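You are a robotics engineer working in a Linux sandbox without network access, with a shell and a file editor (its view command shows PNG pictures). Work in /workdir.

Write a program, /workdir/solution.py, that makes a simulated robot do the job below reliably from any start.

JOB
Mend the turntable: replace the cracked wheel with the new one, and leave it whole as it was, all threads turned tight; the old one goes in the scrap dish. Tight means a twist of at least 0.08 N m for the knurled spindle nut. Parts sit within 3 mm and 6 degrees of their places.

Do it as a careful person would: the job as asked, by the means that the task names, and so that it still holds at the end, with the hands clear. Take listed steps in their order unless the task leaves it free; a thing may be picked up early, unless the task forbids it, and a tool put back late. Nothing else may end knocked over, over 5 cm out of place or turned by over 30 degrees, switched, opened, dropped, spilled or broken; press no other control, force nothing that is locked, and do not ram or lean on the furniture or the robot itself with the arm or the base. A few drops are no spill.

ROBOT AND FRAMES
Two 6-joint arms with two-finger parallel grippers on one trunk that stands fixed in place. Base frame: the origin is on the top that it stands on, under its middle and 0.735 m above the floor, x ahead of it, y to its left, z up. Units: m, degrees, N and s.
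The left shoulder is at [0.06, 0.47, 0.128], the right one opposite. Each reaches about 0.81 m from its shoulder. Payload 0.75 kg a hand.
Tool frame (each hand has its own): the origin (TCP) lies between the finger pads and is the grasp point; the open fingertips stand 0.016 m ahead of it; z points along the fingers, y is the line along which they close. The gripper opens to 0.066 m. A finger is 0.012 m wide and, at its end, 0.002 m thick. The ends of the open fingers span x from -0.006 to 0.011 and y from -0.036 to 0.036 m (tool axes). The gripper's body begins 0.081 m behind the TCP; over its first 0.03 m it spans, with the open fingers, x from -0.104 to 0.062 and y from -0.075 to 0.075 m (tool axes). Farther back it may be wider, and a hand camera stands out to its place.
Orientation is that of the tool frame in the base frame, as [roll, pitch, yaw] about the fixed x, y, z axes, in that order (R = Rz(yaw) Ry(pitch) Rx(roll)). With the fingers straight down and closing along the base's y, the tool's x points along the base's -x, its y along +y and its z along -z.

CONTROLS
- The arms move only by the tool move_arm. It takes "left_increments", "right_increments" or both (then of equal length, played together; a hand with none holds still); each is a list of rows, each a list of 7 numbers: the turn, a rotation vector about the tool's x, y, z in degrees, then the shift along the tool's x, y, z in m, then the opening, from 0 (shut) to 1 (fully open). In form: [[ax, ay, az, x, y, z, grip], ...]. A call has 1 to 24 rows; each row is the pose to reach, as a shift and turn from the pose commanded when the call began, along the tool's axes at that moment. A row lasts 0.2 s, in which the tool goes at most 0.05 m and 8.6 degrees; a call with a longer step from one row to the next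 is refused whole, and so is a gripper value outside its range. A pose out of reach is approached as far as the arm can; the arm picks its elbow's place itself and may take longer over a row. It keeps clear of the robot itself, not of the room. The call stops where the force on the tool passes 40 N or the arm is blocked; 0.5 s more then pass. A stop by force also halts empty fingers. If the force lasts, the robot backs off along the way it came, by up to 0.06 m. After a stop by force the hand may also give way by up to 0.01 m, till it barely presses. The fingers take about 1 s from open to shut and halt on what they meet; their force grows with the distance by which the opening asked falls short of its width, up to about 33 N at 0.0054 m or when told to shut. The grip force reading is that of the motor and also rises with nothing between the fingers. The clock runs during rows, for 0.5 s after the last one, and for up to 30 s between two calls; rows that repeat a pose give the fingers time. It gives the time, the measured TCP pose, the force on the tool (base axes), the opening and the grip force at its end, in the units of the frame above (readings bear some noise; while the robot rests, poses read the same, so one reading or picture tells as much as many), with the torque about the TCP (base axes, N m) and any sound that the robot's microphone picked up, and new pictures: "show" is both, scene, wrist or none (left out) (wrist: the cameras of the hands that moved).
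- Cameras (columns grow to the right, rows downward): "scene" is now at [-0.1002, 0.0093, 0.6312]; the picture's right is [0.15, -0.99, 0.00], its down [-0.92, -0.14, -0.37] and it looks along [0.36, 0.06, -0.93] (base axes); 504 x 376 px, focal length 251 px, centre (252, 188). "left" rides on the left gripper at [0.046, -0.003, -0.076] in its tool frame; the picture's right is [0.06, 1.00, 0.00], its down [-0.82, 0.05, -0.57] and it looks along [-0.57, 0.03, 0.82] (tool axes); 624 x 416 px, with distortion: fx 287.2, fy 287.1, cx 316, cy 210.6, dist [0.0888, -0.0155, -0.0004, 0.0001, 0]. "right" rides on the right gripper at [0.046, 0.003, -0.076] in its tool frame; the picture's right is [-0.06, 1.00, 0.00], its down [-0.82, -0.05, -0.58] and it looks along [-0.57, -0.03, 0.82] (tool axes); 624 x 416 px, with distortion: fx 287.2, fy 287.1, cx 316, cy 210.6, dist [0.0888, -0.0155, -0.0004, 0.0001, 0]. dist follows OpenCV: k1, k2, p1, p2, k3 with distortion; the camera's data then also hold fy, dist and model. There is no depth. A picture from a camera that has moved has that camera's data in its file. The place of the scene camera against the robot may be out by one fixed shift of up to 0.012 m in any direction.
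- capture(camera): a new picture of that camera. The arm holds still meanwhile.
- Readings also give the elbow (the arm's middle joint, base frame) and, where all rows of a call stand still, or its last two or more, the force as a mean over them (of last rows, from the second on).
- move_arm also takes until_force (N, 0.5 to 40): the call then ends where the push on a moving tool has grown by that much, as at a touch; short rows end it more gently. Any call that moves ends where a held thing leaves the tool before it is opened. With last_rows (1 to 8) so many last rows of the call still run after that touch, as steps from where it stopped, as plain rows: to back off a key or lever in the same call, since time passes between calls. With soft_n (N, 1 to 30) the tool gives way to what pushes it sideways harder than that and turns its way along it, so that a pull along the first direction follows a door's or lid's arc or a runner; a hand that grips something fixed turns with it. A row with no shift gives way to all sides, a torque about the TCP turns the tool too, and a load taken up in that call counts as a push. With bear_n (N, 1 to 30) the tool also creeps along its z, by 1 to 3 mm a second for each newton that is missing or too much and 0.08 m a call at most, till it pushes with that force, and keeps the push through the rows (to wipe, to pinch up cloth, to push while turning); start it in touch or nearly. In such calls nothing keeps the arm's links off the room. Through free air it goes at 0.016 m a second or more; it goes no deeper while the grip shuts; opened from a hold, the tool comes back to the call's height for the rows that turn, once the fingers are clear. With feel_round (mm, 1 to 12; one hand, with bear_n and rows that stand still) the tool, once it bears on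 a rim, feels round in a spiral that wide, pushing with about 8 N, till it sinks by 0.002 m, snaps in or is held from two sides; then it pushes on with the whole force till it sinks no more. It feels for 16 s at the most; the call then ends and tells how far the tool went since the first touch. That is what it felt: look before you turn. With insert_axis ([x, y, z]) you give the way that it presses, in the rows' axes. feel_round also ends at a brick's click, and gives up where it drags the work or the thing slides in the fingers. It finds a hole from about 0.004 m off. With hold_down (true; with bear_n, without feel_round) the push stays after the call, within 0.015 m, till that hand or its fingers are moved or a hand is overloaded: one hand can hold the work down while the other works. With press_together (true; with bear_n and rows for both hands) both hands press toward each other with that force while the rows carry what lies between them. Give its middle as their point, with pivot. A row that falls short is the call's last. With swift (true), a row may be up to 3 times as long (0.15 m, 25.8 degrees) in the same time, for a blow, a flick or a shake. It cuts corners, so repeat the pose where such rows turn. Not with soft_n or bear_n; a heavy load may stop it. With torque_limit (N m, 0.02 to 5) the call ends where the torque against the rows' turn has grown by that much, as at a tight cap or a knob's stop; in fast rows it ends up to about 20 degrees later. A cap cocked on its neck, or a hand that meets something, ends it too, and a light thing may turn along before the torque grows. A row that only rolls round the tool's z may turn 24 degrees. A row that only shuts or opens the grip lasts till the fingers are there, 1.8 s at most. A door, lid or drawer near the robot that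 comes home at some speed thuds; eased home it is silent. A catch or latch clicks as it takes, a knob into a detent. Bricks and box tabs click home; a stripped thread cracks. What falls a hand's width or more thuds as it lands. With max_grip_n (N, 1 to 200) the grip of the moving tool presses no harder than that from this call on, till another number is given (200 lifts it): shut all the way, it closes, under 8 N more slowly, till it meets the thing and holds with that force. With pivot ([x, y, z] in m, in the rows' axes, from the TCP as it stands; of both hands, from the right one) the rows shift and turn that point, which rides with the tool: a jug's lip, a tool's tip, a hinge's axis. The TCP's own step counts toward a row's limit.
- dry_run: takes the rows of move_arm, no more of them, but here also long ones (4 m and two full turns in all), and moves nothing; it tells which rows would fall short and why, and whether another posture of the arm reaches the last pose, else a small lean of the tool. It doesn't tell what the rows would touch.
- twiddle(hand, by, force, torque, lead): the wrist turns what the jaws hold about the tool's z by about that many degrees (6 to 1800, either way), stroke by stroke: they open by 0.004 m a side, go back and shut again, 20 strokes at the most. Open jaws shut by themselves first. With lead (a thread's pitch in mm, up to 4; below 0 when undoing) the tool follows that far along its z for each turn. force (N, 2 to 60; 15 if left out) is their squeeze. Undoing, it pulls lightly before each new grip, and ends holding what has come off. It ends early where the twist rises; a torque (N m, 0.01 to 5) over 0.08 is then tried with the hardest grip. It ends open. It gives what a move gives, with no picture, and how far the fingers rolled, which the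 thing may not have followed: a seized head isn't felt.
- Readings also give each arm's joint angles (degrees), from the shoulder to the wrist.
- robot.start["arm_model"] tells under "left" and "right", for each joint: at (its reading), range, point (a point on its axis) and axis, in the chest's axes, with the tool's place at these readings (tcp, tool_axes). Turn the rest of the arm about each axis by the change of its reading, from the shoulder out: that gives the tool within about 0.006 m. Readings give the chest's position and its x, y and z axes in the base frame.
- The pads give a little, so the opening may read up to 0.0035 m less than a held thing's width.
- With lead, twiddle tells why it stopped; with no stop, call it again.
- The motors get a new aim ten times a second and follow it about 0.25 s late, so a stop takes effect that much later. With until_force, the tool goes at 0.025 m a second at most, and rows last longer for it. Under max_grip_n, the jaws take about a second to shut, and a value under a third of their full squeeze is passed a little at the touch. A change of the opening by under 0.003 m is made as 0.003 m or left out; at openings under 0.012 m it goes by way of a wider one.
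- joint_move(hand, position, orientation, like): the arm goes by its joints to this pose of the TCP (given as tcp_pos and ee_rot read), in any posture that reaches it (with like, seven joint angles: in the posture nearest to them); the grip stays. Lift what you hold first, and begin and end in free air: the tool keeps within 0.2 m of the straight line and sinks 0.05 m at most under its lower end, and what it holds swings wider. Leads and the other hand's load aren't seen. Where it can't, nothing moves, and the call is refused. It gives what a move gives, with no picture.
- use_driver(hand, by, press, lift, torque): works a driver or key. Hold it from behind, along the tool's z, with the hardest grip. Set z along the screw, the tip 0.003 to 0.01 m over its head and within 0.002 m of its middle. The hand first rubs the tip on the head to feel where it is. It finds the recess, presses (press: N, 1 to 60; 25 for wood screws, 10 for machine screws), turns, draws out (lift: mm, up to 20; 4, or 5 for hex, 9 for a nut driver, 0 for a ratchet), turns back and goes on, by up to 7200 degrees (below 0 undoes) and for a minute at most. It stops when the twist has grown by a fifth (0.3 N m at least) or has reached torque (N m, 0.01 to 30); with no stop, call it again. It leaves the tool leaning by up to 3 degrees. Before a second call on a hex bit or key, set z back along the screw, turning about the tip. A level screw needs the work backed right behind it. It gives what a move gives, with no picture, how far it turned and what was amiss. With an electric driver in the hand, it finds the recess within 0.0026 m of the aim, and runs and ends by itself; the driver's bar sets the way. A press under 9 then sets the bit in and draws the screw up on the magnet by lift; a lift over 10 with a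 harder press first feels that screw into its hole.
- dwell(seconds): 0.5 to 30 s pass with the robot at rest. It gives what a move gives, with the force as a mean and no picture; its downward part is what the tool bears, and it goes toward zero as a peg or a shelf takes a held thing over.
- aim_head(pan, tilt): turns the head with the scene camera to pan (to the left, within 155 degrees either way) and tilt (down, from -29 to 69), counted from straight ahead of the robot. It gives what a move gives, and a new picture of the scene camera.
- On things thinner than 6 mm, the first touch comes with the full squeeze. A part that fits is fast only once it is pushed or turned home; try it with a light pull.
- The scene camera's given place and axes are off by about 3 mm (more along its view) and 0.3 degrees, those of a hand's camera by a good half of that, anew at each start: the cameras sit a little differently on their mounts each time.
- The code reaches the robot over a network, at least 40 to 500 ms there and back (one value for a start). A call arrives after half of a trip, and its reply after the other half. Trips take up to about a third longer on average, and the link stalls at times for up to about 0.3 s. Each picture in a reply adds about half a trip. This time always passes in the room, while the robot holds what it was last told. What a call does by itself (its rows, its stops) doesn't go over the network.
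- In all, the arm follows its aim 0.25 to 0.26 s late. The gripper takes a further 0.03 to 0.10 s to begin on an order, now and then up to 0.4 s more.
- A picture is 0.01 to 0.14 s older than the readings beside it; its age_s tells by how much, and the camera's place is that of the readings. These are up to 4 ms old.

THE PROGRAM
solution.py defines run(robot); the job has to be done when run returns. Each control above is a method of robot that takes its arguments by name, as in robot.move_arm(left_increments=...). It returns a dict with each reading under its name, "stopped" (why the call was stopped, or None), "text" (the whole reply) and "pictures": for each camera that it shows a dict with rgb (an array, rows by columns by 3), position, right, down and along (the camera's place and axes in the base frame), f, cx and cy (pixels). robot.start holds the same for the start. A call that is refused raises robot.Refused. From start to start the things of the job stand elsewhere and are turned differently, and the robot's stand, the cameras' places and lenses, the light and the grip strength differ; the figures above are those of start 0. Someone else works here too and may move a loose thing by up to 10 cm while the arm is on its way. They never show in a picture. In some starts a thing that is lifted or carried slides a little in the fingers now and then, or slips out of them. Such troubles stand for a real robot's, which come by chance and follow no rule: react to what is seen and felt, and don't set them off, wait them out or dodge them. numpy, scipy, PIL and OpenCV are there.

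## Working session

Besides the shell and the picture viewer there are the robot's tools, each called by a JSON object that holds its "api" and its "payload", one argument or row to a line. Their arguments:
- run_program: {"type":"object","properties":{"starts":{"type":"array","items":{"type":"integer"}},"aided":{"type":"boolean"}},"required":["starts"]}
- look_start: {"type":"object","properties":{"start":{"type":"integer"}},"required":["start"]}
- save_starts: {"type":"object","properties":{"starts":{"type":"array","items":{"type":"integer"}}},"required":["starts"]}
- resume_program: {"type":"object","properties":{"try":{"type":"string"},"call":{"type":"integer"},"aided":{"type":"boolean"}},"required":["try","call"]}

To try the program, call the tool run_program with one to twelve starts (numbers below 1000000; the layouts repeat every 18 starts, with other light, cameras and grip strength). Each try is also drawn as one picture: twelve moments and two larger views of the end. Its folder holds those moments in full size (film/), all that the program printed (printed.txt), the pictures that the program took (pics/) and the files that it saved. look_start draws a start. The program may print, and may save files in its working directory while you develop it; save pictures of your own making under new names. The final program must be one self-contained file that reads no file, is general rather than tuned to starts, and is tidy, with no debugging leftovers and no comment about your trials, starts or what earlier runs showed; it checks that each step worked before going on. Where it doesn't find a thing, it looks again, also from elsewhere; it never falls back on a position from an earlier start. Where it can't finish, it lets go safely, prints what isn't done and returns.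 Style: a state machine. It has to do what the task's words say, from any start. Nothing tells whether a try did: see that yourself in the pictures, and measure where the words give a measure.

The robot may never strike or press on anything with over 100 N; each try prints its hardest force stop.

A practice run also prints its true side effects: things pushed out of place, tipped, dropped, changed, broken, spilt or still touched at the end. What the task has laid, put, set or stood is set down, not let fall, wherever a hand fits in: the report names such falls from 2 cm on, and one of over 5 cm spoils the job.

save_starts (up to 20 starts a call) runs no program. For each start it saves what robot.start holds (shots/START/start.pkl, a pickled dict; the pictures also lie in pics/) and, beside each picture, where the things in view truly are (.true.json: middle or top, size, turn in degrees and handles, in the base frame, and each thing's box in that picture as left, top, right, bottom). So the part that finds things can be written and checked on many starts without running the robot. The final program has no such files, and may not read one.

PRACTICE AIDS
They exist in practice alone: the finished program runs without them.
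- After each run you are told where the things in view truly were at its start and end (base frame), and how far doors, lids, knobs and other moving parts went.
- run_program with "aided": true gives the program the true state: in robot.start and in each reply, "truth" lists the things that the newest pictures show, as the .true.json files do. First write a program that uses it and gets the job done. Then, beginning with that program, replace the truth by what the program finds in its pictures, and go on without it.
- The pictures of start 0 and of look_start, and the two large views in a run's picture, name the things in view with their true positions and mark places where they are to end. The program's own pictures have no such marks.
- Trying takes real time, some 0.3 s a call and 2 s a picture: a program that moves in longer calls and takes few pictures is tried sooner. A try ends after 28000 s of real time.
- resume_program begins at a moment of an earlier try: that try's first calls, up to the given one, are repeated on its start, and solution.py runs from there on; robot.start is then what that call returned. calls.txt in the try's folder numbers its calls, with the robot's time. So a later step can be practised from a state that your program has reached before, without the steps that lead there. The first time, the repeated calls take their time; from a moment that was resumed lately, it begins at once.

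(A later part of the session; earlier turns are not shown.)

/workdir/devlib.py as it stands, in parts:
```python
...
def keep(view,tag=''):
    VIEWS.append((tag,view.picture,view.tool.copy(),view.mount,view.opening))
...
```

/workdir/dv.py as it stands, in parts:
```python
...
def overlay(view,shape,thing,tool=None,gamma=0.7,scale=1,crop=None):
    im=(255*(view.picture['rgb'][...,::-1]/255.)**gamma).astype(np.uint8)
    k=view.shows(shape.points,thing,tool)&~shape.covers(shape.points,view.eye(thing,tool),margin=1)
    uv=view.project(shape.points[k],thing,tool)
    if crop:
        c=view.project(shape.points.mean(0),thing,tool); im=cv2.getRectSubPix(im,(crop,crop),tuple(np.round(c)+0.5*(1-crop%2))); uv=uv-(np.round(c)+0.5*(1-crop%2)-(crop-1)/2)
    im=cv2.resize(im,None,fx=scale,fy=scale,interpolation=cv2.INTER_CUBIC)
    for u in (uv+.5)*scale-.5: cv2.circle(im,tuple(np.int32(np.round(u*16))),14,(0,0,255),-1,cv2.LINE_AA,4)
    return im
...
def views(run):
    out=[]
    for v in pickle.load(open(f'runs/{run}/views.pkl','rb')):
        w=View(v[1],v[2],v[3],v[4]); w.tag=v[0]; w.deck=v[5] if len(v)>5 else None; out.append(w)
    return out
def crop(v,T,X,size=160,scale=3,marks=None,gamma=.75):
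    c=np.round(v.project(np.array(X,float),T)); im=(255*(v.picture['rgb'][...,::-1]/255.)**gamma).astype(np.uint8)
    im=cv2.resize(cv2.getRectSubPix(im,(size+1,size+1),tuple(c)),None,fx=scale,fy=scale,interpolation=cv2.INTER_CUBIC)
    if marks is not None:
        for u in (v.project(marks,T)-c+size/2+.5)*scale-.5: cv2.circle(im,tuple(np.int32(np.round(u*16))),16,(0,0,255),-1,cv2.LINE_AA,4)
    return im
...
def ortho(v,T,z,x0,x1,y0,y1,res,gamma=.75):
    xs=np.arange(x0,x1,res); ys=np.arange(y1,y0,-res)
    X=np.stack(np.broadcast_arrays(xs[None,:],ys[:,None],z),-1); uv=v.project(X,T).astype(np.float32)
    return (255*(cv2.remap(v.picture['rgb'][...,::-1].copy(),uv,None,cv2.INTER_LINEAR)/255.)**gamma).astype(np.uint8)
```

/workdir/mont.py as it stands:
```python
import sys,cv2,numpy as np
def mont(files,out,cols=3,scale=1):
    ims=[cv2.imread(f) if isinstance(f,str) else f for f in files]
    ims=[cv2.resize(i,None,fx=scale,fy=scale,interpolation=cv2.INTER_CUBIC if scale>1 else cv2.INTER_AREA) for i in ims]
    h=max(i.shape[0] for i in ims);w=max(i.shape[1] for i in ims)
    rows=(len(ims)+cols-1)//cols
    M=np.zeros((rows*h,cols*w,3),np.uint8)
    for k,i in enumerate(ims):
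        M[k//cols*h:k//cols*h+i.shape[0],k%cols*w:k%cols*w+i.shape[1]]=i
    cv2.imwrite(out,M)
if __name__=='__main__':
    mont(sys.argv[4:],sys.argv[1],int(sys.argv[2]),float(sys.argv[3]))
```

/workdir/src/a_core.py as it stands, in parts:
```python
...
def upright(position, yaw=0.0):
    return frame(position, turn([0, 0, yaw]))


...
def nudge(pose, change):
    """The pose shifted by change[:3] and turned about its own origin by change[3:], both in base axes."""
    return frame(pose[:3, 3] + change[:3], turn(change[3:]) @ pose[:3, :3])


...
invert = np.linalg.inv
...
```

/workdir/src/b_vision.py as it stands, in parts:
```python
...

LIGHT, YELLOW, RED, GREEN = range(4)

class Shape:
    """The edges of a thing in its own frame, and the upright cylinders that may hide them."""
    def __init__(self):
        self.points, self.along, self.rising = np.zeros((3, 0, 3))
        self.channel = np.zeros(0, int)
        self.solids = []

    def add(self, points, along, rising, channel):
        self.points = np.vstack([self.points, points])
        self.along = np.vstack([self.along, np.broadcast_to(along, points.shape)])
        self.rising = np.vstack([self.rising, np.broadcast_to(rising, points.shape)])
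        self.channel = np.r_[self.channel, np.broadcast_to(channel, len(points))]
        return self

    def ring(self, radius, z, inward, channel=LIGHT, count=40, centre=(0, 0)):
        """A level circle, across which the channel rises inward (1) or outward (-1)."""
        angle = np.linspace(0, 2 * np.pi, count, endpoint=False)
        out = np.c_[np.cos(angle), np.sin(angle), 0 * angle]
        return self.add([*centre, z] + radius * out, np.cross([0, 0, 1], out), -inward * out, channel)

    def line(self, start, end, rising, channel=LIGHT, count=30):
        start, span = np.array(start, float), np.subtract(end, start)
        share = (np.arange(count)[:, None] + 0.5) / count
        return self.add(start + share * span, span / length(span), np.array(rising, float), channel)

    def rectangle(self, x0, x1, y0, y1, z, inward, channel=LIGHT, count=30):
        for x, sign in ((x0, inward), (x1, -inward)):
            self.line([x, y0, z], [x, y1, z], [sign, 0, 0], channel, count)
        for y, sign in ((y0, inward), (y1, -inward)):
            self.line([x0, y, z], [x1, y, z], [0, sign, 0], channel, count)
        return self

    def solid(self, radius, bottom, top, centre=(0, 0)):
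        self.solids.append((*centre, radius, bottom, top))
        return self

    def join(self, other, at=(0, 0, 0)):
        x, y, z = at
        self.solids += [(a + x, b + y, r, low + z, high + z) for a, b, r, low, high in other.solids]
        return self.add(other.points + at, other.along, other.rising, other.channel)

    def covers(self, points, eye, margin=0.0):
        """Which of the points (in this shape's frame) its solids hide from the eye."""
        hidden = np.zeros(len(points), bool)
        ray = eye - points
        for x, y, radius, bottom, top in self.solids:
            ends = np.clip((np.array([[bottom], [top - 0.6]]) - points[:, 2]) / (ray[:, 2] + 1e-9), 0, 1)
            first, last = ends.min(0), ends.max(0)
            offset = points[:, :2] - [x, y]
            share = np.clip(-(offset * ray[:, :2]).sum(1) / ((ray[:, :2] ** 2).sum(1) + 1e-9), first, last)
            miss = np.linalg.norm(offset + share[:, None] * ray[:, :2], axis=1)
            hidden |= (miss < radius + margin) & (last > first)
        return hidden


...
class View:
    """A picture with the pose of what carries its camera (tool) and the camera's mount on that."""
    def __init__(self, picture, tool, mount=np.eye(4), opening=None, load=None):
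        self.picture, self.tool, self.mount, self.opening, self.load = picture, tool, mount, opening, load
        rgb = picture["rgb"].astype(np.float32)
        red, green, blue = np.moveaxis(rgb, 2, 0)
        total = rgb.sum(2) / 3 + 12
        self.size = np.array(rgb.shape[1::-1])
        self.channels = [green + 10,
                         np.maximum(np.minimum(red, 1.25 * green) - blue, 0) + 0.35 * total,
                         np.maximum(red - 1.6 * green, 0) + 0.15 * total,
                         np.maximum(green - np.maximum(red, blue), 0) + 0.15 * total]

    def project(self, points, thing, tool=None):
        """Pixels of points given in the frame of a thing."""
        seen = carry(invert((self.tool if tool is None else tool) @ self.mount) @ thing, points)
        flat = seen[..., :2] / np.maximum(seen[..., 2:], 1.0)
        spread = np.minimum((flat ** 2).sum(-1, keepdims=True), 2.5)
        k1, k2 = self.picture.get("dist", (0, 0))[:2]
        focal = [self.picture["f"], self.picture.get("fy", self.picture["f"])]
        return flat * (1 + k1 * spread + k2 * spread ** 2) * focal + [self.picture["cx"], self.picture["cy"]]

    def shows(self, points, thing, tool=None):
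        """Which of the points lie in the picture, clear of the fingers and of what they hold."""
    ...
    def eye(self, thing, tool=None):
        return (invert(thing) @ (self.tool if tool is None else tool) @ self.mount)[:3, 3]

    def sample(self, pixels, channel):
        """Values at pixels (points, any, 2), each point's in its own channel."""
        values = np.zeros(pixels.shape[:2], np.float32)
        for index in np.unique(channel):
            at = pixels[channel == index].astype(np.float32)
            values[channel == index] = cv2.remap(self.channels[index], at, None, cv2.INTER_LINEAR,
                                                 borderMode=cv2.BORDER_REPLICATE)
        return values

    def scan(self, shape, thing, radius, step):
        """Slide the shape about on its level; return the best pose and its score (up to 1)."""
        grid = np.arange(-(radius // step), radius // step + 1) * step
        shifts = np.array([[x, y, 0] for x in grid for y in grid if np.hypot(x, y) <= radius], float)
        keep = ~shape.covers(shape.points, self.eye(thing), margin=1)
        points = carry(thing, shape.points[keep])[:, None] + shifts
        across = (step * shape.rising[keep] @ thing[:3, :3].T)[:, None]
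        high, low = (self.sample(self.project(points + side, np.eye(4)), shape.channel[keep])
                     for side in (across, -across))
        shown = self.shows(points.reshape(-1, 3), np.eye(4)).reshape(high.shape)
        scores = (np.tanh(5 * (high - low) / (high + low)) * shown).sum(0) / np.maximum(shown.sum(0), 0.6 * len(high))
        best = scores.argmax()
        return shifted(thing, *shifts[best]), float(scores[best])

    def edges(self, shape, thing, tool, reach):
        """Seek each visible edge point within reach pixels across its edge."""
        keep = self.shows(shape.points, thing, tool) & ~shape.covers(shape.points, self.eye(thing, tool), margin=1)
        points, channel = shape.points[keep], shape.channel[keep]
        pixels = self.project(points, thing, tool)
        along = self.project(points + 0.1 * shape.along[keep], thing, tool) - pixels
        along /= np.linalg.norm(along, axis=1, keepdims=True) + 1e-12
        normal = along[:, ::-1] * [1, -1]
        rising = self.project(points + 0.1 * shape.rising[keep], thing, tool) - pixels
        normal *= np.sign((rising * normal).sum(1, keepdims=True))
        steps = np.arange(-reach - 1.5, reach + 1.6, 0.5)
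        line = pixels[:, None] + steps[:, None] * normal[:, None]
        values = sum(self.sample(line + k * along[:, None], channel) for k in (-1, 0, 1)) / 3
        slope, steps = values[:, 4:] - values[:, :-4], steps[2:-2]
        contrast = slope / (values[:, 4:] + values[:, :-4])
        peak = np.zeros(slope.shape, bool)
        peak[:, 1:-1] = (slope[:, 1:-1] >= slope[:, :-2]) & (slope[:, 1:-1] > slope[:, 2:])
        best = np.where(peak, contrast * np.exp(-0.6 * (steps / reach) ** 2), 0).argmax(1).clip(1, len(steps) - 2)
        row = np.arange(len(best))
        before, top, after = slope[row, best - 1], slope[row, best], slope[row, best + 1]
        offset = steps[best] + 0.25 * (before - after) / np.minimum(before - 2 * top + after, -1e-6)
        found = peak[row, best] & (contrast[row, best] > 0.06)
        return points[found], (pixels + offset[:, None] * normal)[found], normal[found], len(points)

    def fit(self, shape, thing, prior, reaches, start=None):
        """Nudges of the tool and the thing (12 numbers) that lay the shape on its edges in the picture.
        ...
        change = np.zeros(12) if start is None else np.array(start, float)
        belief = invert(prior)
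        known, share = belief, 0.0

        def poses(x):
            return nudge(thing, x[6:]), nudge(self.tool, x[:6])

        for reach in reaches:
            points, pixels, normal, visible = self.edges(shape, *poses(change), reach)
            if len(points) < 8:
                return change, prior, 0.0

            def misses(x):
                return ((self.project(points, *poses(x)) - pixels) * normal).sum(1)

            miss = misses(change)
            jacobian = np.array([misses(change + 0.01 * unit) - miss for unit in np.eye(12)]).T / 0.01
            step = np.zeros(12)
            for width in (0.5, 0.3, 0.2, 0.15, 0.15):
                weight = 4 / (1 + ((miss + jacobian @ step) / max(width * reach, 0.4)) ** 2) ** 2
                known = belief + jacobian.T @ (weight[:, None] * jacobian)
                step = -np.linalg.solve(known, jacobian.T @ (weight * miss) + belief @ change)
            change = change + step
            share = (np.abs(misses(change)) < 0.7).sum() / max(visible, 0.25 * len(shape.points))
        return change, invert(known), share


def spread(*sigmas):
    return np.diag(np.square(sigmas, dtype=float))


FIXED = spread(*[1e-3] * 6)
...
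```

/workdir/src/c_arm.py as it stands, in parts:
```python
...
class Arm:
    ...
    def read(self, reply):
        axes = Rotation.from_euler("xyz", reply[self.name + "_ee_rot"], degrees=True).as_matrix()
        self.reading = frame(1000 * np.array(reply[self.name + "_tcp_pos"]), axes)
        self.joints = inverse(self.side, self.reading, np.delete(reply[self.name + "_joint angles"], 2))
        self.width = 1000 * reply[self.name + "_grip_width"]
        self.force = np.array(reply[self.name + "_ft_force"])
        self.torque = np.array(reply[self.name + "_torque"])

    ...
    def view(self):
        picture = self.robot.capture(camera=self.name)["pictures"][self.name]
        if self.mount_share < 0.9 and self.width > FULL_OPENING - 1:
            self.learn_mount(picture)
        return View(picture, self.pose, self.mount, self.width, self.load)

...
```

View /workdir/v/a.png

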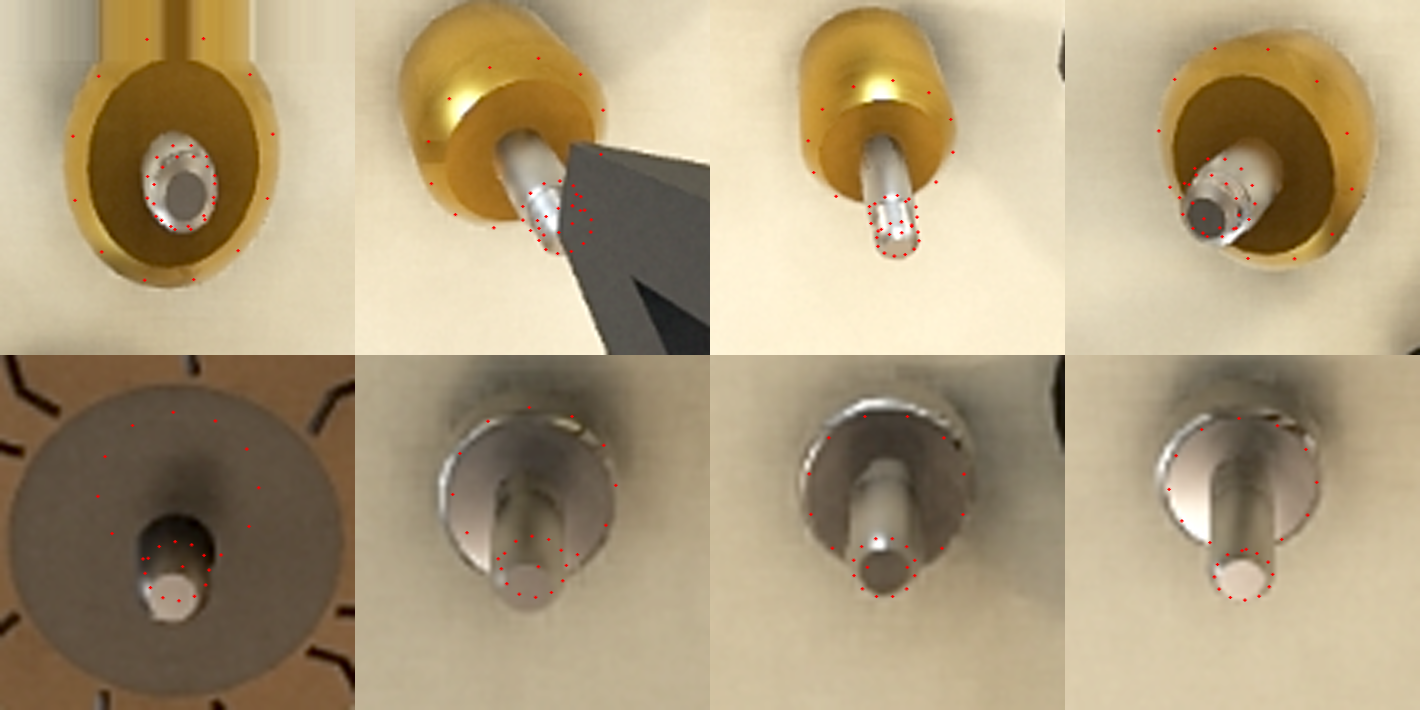

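```bash
cd /workdir && python3 - <<'E'
s=open('src/b_vision.py').read()
s=s.replace("LIGHT, YELLOW, RED, GREEN = range(4)","LIGHT, BLUE, YELLOW, RED, GREEN = range(5)")
s=s.replace("self.points, self.along, self.rising = np.zeros((3, 0, 3))","self.points, self.along, self.rising, self.facing = np.zeros((4, 0, 3))")
s=s.replace("def add(self, points, along, rising, channel):","def add(self, points, along, rising, channel, facing=0.0):")
s=s.replace("""        self.channel = np.r_[""","""        self.facing = np.vstack([self.facing, np.broadcast_to(facing, points.shape)])
        self.channel = np.r_[""")
s=s.replace("""count=40, centre=(0, 0)):
        \"\"\"A level circle, across which the channel rises inward (1) or outward (-1).\"\"\"""","""count=40, centre=(0, 0), half=0):
        \"\"\"A level circle, across which the channel rises inward (1) or outward (-1).

        With half, only its side near the eye (1) or far from it (-1) counts.\"\"\"""")
s=s.replace("-inward * out, channel)\n","""-inward * out, channel, half * out)

    def barrel(self, radius, bottom, top, inward, channel=LIGHT, count=40, centre=(0, 0)):
        \"\"\"The outline of an upright cylinder.\"\"\"
        self.ring(radius, top, inward, channel, count, centre, half=-1)
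        self.ring(radius, bottom, inward, channel, count, centre, half=1)
        return self.solid(radius - 1.5, bottom, top, centre)
""")
s=s.replace("other.rising, other.channel)","other.rising, other.channel, other.facing)")
s=s.replace('''    def covers(self''','''    def seen_from(self, eye):
        return (((eye - self.points) * self.facing).sum(1) >= 0) & ~self.covers(self.points, eye, margin=1)

    def covers(self''')
s=s.replace("keep = ~shape.covers(shape.points, self.eye(thing), margin=1)","keep = shape.seen_from(self.eye(thing))")
s=s.replace("""keep = self.shows(shape.points, thing, tool) & ~shape.covers(shape.points, self.eye(thing, tool), margin=1)""","keep = np.flatnonzero(self.shows(shape.points, thing, tool) & shape.seen_from(self.eye(thing, tool)))")
s=s.replace("return points[found], (pixels + offset[:, None] * normal)[found], normal[found], len(points)","return keep[found], (pixels + offset[:, None] * normal)[found], normal[found], len(keep)")
s=s.replace("""            points, pixels, normal, visible = self.edges(shape, *poses(change), reach)
""","""            found, pixels, normal, visible = self.edges(shape, *poses(change), reach)
            points = shape.points[found]
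""")
a=s.index("        total = rgb.sum"); b=s.index("    def project(")
s=s[:a]+'''        self.size = np.array(rgb.shape[1::-1])
        tints = np.minimum(red, 1.25 * green) - blue, red - 1.6 * green, green - np.maximum(red, blue)
        self.channels = [green + 10, blue + 10] + [np.maximum(tint, 0) / (rgb.max(2) + 20) + 0.1 for tint in tints]

'''+s[b:]
s=s.replace("""        keep = np.flatnonzero(self.shows(shape.points, thing, tool) & shape.seen_from(self.eye(thing, tool)))
""","""        keep = np.flatnonzero(self.shows(shape.points, thing, tool) & shape.seen_from(self.eye(thing, tool)))
""")
open('src/b_vision.py','w').write(s)
s=open('dv.py').read()
s=s.replace("&~shape.covers(shape.points,view.eye(thing,tool),margin=1)","&shape.seen_from(view.eye(thing,tool))")
s+='''
def bundle(items,g,sig,reaches=(8,5,3,2,2),vs=(3,3,3,1,1,1),quiet=False):
    """items: (view, builder(g)); view.deck = frame of the shape. refines g (dict) and view.tool"""
    names=list(sig); g=dict(g); g0=dict(g); Pi=np.diag(1/np.square(vs))
    for reach in reaches:
        H=np.diag([1/sig[n]**2 for n in names]); b=H@[g[n]-g0[n] for n in names]; back=[]; res=[]
        for v,build in items:
            s=build(g); x,C,sh=v.fit(s,v.deck,block_diag(spread(*vs),FIXED),(reach,)); v.tool=nudge(v.tool,x[:6]); v.share=sh
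            k,px,n,vis=v.edges(s,v.deck,v.tool,reach)
            f=lambda P,T:((v.project(P[k],v.deck,T)-px)*n).sum(1)
            r=f(s.points,v.tool); A=np.array([f(s.points,nudge(v.tool,.01*u))-r for u in np.eye(6)]).T/.01
            G=np.array([f(build({**g,m:g[m]+.01}).points,v.tool)-r for m in names]).T/.01
            w=16/(1+(r/max(.4,reach*.15))**2)**2; AA=invert(A.T@(w[:,None]*A)+Pi); AG=A.T@(w[:,None]*G)
            H+=G.T@(w[:,None]*G)-AG.T@AA@AG; b+=G.T@(w*r)-AG.T@AA@(A.T@(w*r)); back.append((v,AA,AG,A.T@(w*r))); res.append(r); v.res=(k,r)
        d=-np.linalg.solve(H,b)
        for m,e in zip(names,d): g[m]+=e
        for v,AA,AG,Ar in back: v.tool=nudge(v.tool,-AA@(Ar+AG@d))
    sd=np.sqrt(np.diag(invert(H)))
    print('median px %.3f'%np.median(abs(np.concatenate(res))),' '.join('%s=%.2f(%.2f)'%(m,g[m],e) for m,e in zip(names,sd)))
    if not quiet: print('shares',np.array([v.share for v,_ in items]))
    return g
'''
open('dv.py','w').write(s)
E
cat > t7.py <<'E'
from dv import *
V16,V18,V19,V20=[views(r) for r in('016_start0','018_start0','019_start0','020_start0')]
for v in V16+V18: v.deck=upright([201.8,-155.3,0],102)
g=dict(zp=52,u0=-99,u1=169,v0=-99,v1=99,zm=87.5,rm=84,zh=100,rh=19,zw=116.7,rw=26,pu=37,pv=-46.6,zo=68.2,ro=22,zob=59.3,rd=14,zc=78.7,rc=8,mu=10.5,mv=-46.6,mz=53.6,mr=11,cz=69,cr=3,rb=13,zb=76.3,zb0=52,rn=10.9,zn=112)
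def plate(g): return Shape().rectangle(g['u0'],g['u1'],g['v0'],g['v1'],g['zp'],1,count=50)
def platter(g): return plate(g).ring(g['rm'],g['zm'],-1,count=100).solid(88,60,86)
def weight(g): return platter(g).ring(g['rw'],g['zw'],1,half=-1).solid(24,100,116).solid(15,116,134)
def hub(g): return platter(g).ring(g['rh'],g['zh'],1,half=-1)
def nut(g): return hub(g).barrel(g['rn'],g['zh'],g['zn'],-1,BLUE)
def bare(g): return plate(g).ring(g['mr'],g['mz'],-1,centre=(g['mu'],g['mv']),half=-1).ring(g['mr'],g['zp'],-1,centre=(g['mu'],g['mv']),half=1).solid(3,54,69,(g['mu'],g['mv'])).barrel(g['rb'],g['zb0'],g['zb'],-1,BLUE).solid(4,76,106)
def old(g): c=(g['pu'],g['pv']); return bare(g).barrel(g['ro'],g['zob'],g['zo'],-1,BLUE,60,c).ring(g['rd'],g['zo']+.3,-1,YELLOW,centre=c).solid(22,59.5,67,c)
def cap(g): return old(g).barrel(g['rc'],g['zo'],g['zc'],1,YELLOW,30,(g['pu'],g['pv']))
print([v.tag for v in V16])
items=[(v,weight) for v in V16[:4]]+[(v,nut) for v in V16 if v.tag==''][4:]+[(v,hub) for v in V18 if v.tag in('hub','spindle','hub2','hubheld')]+[(v,cap) for v in V19+V18[-1:]]+[(V20[4],old)]+[(v,bare) for v in V20[8:]]
sig={k:1. for k in g}; sig['zp']=.001; sig['u1']=sig['v1']=sig['u0']=sig['v0']=.3; sig['zh']=.001
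g=bundle(items,g,sig); g=bundle(items,g,sig,(3,2,2))
mont([overlay(v,b(g),v.deck,scale=1) for v,b in [items[i] for i in(0,5,11,12,17,22)]],'v/a.png',3,.8)
E
python3 t7.py
```

```text
['', '', '', '', 'held', 'held', 'set', 'set', '', '', 'rolled', 'rolled', 'rolled', 'rolled', 'rolled', 'rolled']
median px 0.085 zp=52.00(0.00) u0=-98.79(0.12) u1=168.65(0.19) v0=-98.85(0.11) v1=98.81(0.12) zm=87.54(0.06) rm=84.04(0.11) zh=100.00(0.00) rh=19.08(0.03) zw=116.56(0.16) rw=25.98(0.05) pu=37.16(0.05) pv=-46.66(0.06) zo=67.71(0.08) ro=22.05(0.03) zob=59.30(1.00) rd=13.23(0.03) zc=78.77(0.09) rc=8.53(0.02) mu=10.53(0.02) mv=-46.65(0.05) mz=53.59(0.10) mr=10.88(0.02) cz=69.00(1.00) cr=3.00(1.00) rb=12.94(0.02) zb=76.47(0.10) zb0=51.83(0.10) rn=10.90(0.03) zn=112.12(0.11)
shares [0.91 0.79 0.95 0.92 0.92 0.97 0.92 0.91 0.93 0.9  0.75 0.83 0.77 0.73 0.76 0.79 0.75 0.72 0.78 0.72 0.76 0.74 0.92 0.9  0.89 0.73]
median px 0.085 zp=52.00(0.00) u0=-98.62(0.12) u1=168.34(0.19) v0=-98.68(0.11) v1=98.61(0.12) zm=87.53(0.06) rm=83.86(0.11) zh=100.00(0.00) rh=19.03(0.03) zw=116.49(0.16) rw=25.92(0.05) pu=37.10(0.05) pv=-46.59(0.06) zo=67.71(0.08) ro=22.00(0.03) zob=59.30(1.00) rd=13.20(0.03) zc=78.65(0.09) rc=8.57(0.02) mu=10.52(0.02) mv=-46.58(0.05) mz=53.63(0.10) mr=10.85(0.02) cz=69.00(1.00) cr=3.00(1.00) rb=12.94(0.02) zb=76.42(0.10) zb0=51.91(0.09) rn=10.88(0.03) zn=112.10(0.11)
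shares [0.91 0.79 0.95 0.92 0.92 0.97 0.92 0.91 0.93 0.9  0.75 0.84 0.77 0.74 0.76 0.8  0.74 0.71 0.78 0.7  0.76 0.74 0.91 0.9  0.89 0.73]
```

```bash
cd /workdir && cat >> t7.py <<'E'
pickle.dump([(v.picture,v.tool,v.mount,v.opening,v.deck) for v,b in items],open('v/items.pkl','wb'))
ims=[]
for i in(0,2,11):
  v=items[i][0]
  for z in(52,100):
    im=ortho(v,v.deck,z,60,200,-120,120,.6)
    for u in range(60,200,20): cv2.putText(im,str(u),(int((u-60)/.6),12),0,.3,(0,0,255)); cv2.line(im,(int((u-60)/.6),14),(int((u-60)/.6),20),(0,0,255))
    for w in range(-100,120,20): cv2.putText(im,str(w),(2,int((120-w)/.6)),0,.3,(0,0,255))
    ims.append(im)
  print(v.eye(v.deck))
mont(ims,'v/a.png',6,1)
E
python3 t7.py | tail -3
```

```text
[-69.48  24.9  306.66]
[-40.6  -23.48 279.18]
[-11.7   3.6 209.6]
```

View /workdir/v/a.png

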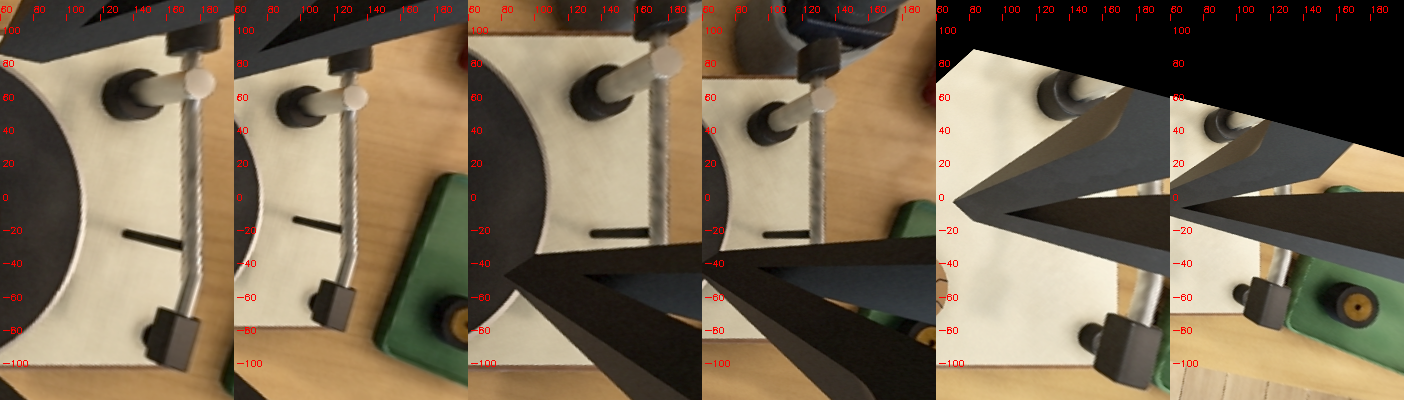

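```bash
cd /workdir && python3 - <<'E'
from dv import *
A=views('016_start0');B=views('018_start0')
I=np.eye(4)
def tri(v,X,size,sc):
    o=[crop(v,I,X,size,sc)]; c=np.round(v.project(np.array(X,float),I))
    for ch,k in((BLUE,1),(YELLOW,255)):
        o.append(cv2.resize(cv2.cvtColor(np.clip(cv2.getRectSubPix(v.channels[ch],(size+1,size+1),tuple(c))*k,0,255).astype(np.uint8),cv2.COLOR_GRAY2BGR),None,fx=sc,fy=sc))
    return o
mont(tri(A[7],[0,-280,17],160,1.5)+tri(A[3],[201,-155,117],160,1.5)+tri(A[4],[201,-155,117],200,1.2)+tri(B[5],[10,-205,6],100,2.4)+tri(B[3],[201,-155,110],120,2)+tri(B[-2],[265,-470,30],400,.6),'v/a.png',6,1)
E
```

```text
(no output)
```

View /workdir/v/a.png

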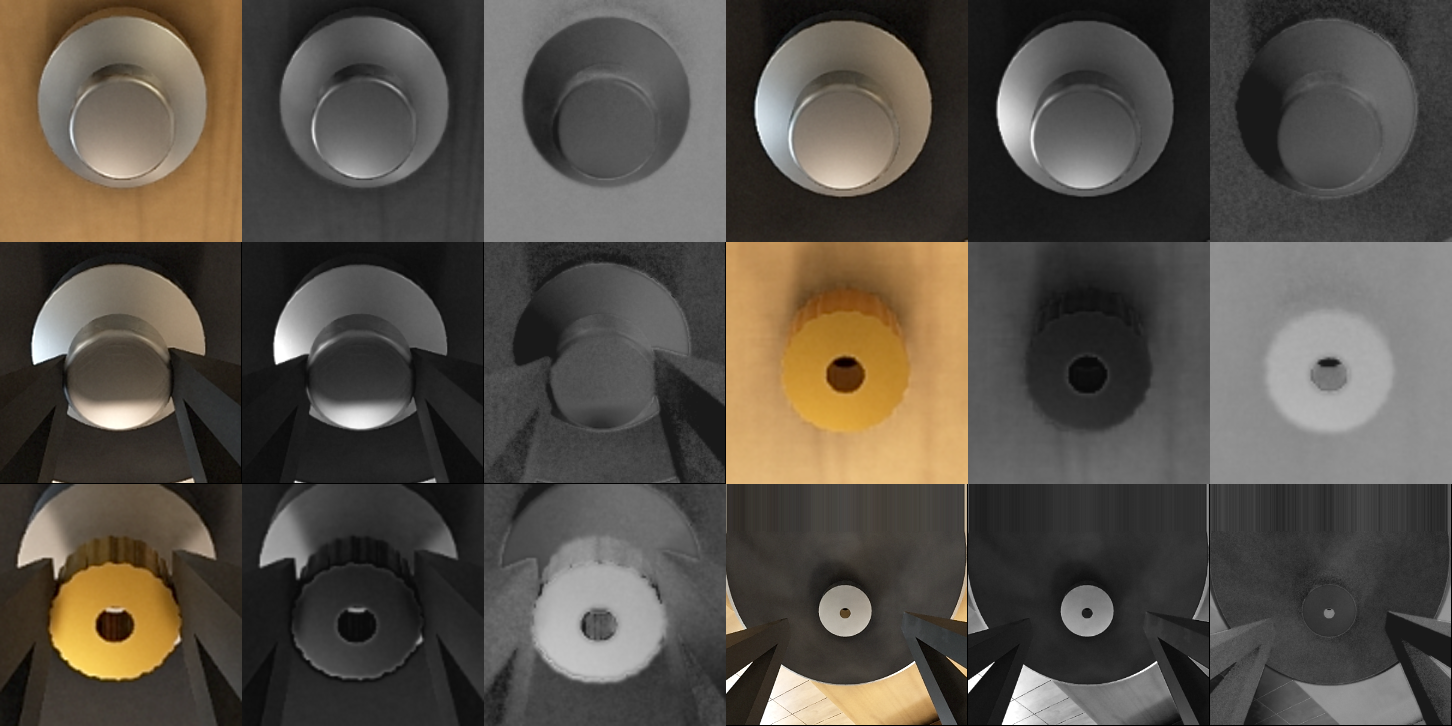

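```bash
cd /workdir && python3 - <<'E'
s=open('src/b_vision.py').read()
s=s.replace("LIGHT, BLUE, YELLOW, RED, GREEN = range(5)","""# What changes across an edge.  The tints are blurred, so they serve to tell things apart, not to measure.
LIGHT, ANY, YELLOW, RED = range(4)""")
a=s.index("        tints = np.minimum"); b=s.index("    def project(")
s=s[:a]+'''        tints = [np.maximum(tint, 0) / (rgb.max(2) + 20) + 0.1
                 for tint in (np.minimum(red, 1.25 * green) - blue, red - 1.6 * green)]
        self.colours, self.tints = rgb + 10, np.dstack(tints)

'''+s[b:]
a=s.index("    def sample("); b=s.index("    def scan(")
s=s[:a]+'''    def sample(self, pixels, channel):
        """Three values at each of the pixels (points, any, 2): the colour, or the point's own channel."""
        colours, tints = (cv2.remap(image, pixels.astype(np.float32), None, cv2.INTER_LINEAR,
                                    borderMode=cv2.BORDER_REPLICATE) for image in (self.colours, self.tints))
        return np.choose(channel[:, None, None], [colours[..., 1:2], colours, tints[..., :1], tints[..., 1:]])

    @staticmethod
    def rise(change, channel):
        return np.where(channel[:, None] == ANY, np.sqrt((change ** 2).mean(2)), change[..., 0])

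'''+s[b:]
s=s.replace('''        shown = self.shows(points.reshape(-1, 3), np.eye(4)).reshape(high.shape)
        scores = (np.tanh(5 * (high - low) / (high + low)) * shown).sum(0) / np.maximum(shown.sum(0), 0.6 * len(high))
''','''        votes = np.tanh(5 * self.rise((high - low) / (high + low), shape.channel[keep]))
        shown = self.shows(points.reshape(-1, 3), np.eye(4)).reshape(votes.shape)
        scores = (votes * shown).sum(0) / np.maximum(shown.sum(0), 0.6 * len(votes))
''')
s=s.replace('''        keep = np.flatnonzero(self.shows(shape.points, thing, tool) & shape.seen_from(self.eye(thing, tool)))
''','''        keep = np.flatnonzero(self.shows(shape.points, thing, tool) & shape.seen_from(self.eye(thing, tool))
                              & (shape.channel <= ANY))
        if not len(keep):
            return keep, np.zeros((0, 2)), np.zeros((0, 2)), 0
''')
s=s.replace('''        slope, steps = values[:, 4:] - values[:, :-4], steps[2:-2]
        contrast = slope / (values[:, 4:] + values[:, :-4])
''','''        high, low, steps = values[:, 4:], values[:, :-4], steps[2:-2]
        slope, contrast = self.rise(high - low, channel), self.rise((high - low) / (high + low), channel)
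''')
s=s.replace("max(visible, 0.25 * len(shape.points))","max(visible, 0.2 * len(shape.points))")
open('src/b_vision.py','w').write(s)
E
cat > t8.py <<'E'
from dv import *
V16,V18,V19,V20=[views(r) for r in('016_start0','018_start0','019_start0','020_start0')]
IT=pickle.load(open('v/items.pkl','rb')); W=[]
for p,t,m,o,d in IT: v=View(p,t,m,o); v.deck=d; W.append(v)
g=dict(zp=52,u0=-99,u1=169,v0=-99,v1=99,zm=87.5,rm=84,zh=100,rh=19,zw=116.7,rw=26,zk=134,rk=14.5,pu=37,pv=-46.6,zo=68.2,ro=22,zob=59.3,zd=68.3,rd=14,zc=78.7,rc=8,zcb=68.3,mu=10.5,mv=-46.6,mz=53.6,mr=11,rb=13,zb=76.3,zb0=52,rn=10.9,zn=112,rnh=3,rhh=3.9)
def plate(g): return Shape().rectangle(g['u0'],g['u1'],g['v0'],g['v1'],g['zp'],1,count=50)
def platter(g): return plate(g).ring(g['rm'],g['zm'],-1,count=100).solid(88,60,86)
def weight(g): return platter(g).ring(g['rw'],g['zw'],1,ANY).ring(g['rk'],g['zk'],1,ANY).solid(24,100,116).solid(13.5,116,133)
def hub(g): return platter(g).ring(g['rh'],g['zh'],1)
def nut(g): return hub(g).ring(g['rn'],g['zn'],-1,ANY).ring(g['rnh'],g['zn'],-1,count=20).solid(10,100,112)
def bare(g): return plate(g).barrel(g['mr'],g['zp'],g['mz'],-1,centre=(g['mu'],g['mv'])).solid(3,54,69,(g['mu'],g['mv'])).barrel(g['rb'],g['zb0'],g['zb'],-1,ANY).solid(4,76,106)
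def old(g): c=(g['pu'],g['pv']); return bare(g).barrel(g['ro'],g['zob'],g['zo'],-1,ANY,60,c).ring(g['rd'],g['zd'],-1,ANY,centre=c)
def cap(g): return old(g).barrel(g['rc'],g['zcb'],g['zc'],1,ANY,30,(g['pu'],g['pv']))
items=list(zip(W,[weight]*4+[nut]*2+[hub]*4+[cap]*11+[old]+[bare]*4))
sig={k:1. for k in g}; sig['zp']=.001; sig['u1']=sig['v1']=sig['u0']=sig['v0']=.1
g=bundle(items,g,sig,(3,3,2,2))
ims=[]
for i,X in((3,[0,0,117]),(5,[0,0,110]),(12,[25,-35,66]),(19,[30,-46,66])):
    v,b=items[i]; s=b(g); k,r=v.res; ims.append(crop(v,v.deck,X,170,2.2,s.points[k[abs(r)<.5]]))
mont(ims,'v/a.png',4,1)
E
python3 t8.py
```

```text
median px 0.084 zp=52.00(0.00) u0=-98.95(0.06) u1=169.00(0.08) v0=-99.09(0.05) v1=98.94(0.05) zm=88.09(0.08) rm=83.99(0.06) zh=100.95(0.14) rh=19.00(0.02) zw=117.23(0.15) rw=25.94(0.03) zk=133.76(0.17) rk=14.68(0.02) pu=37.20(0.03) pv=-46.78(0.03) zo=67.77(0.07) ro=22.10(0.02) zob=58.72(0.10) zd=67.83(0.07) rd=14.09(0.01) zc=78.18(0.08) rc=8.09(0.02) zcb=68.37(0.09) mu=10.55(0.02) mv=-46.78(0.03) mz=53.67(0.09) mr=10.89(0.01) rb=13.05(0.02) zb=76.21(0.09) zb0=51.99(0.09) rn=10.86(0.02) zn=113.18(0.14) rnh=3.24(0.02) rhh=3.90(1.00)
shares [0.86 0.76 0.91 0.87 0.93 0.93 0.93 0.91 0.95 0.91 0.93 0.93 0.9  0.92 0.89 0.88 0.88 0.85 0.92 0.86 0.87 0.9  0.93 0.89 0.91 0.92]
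```

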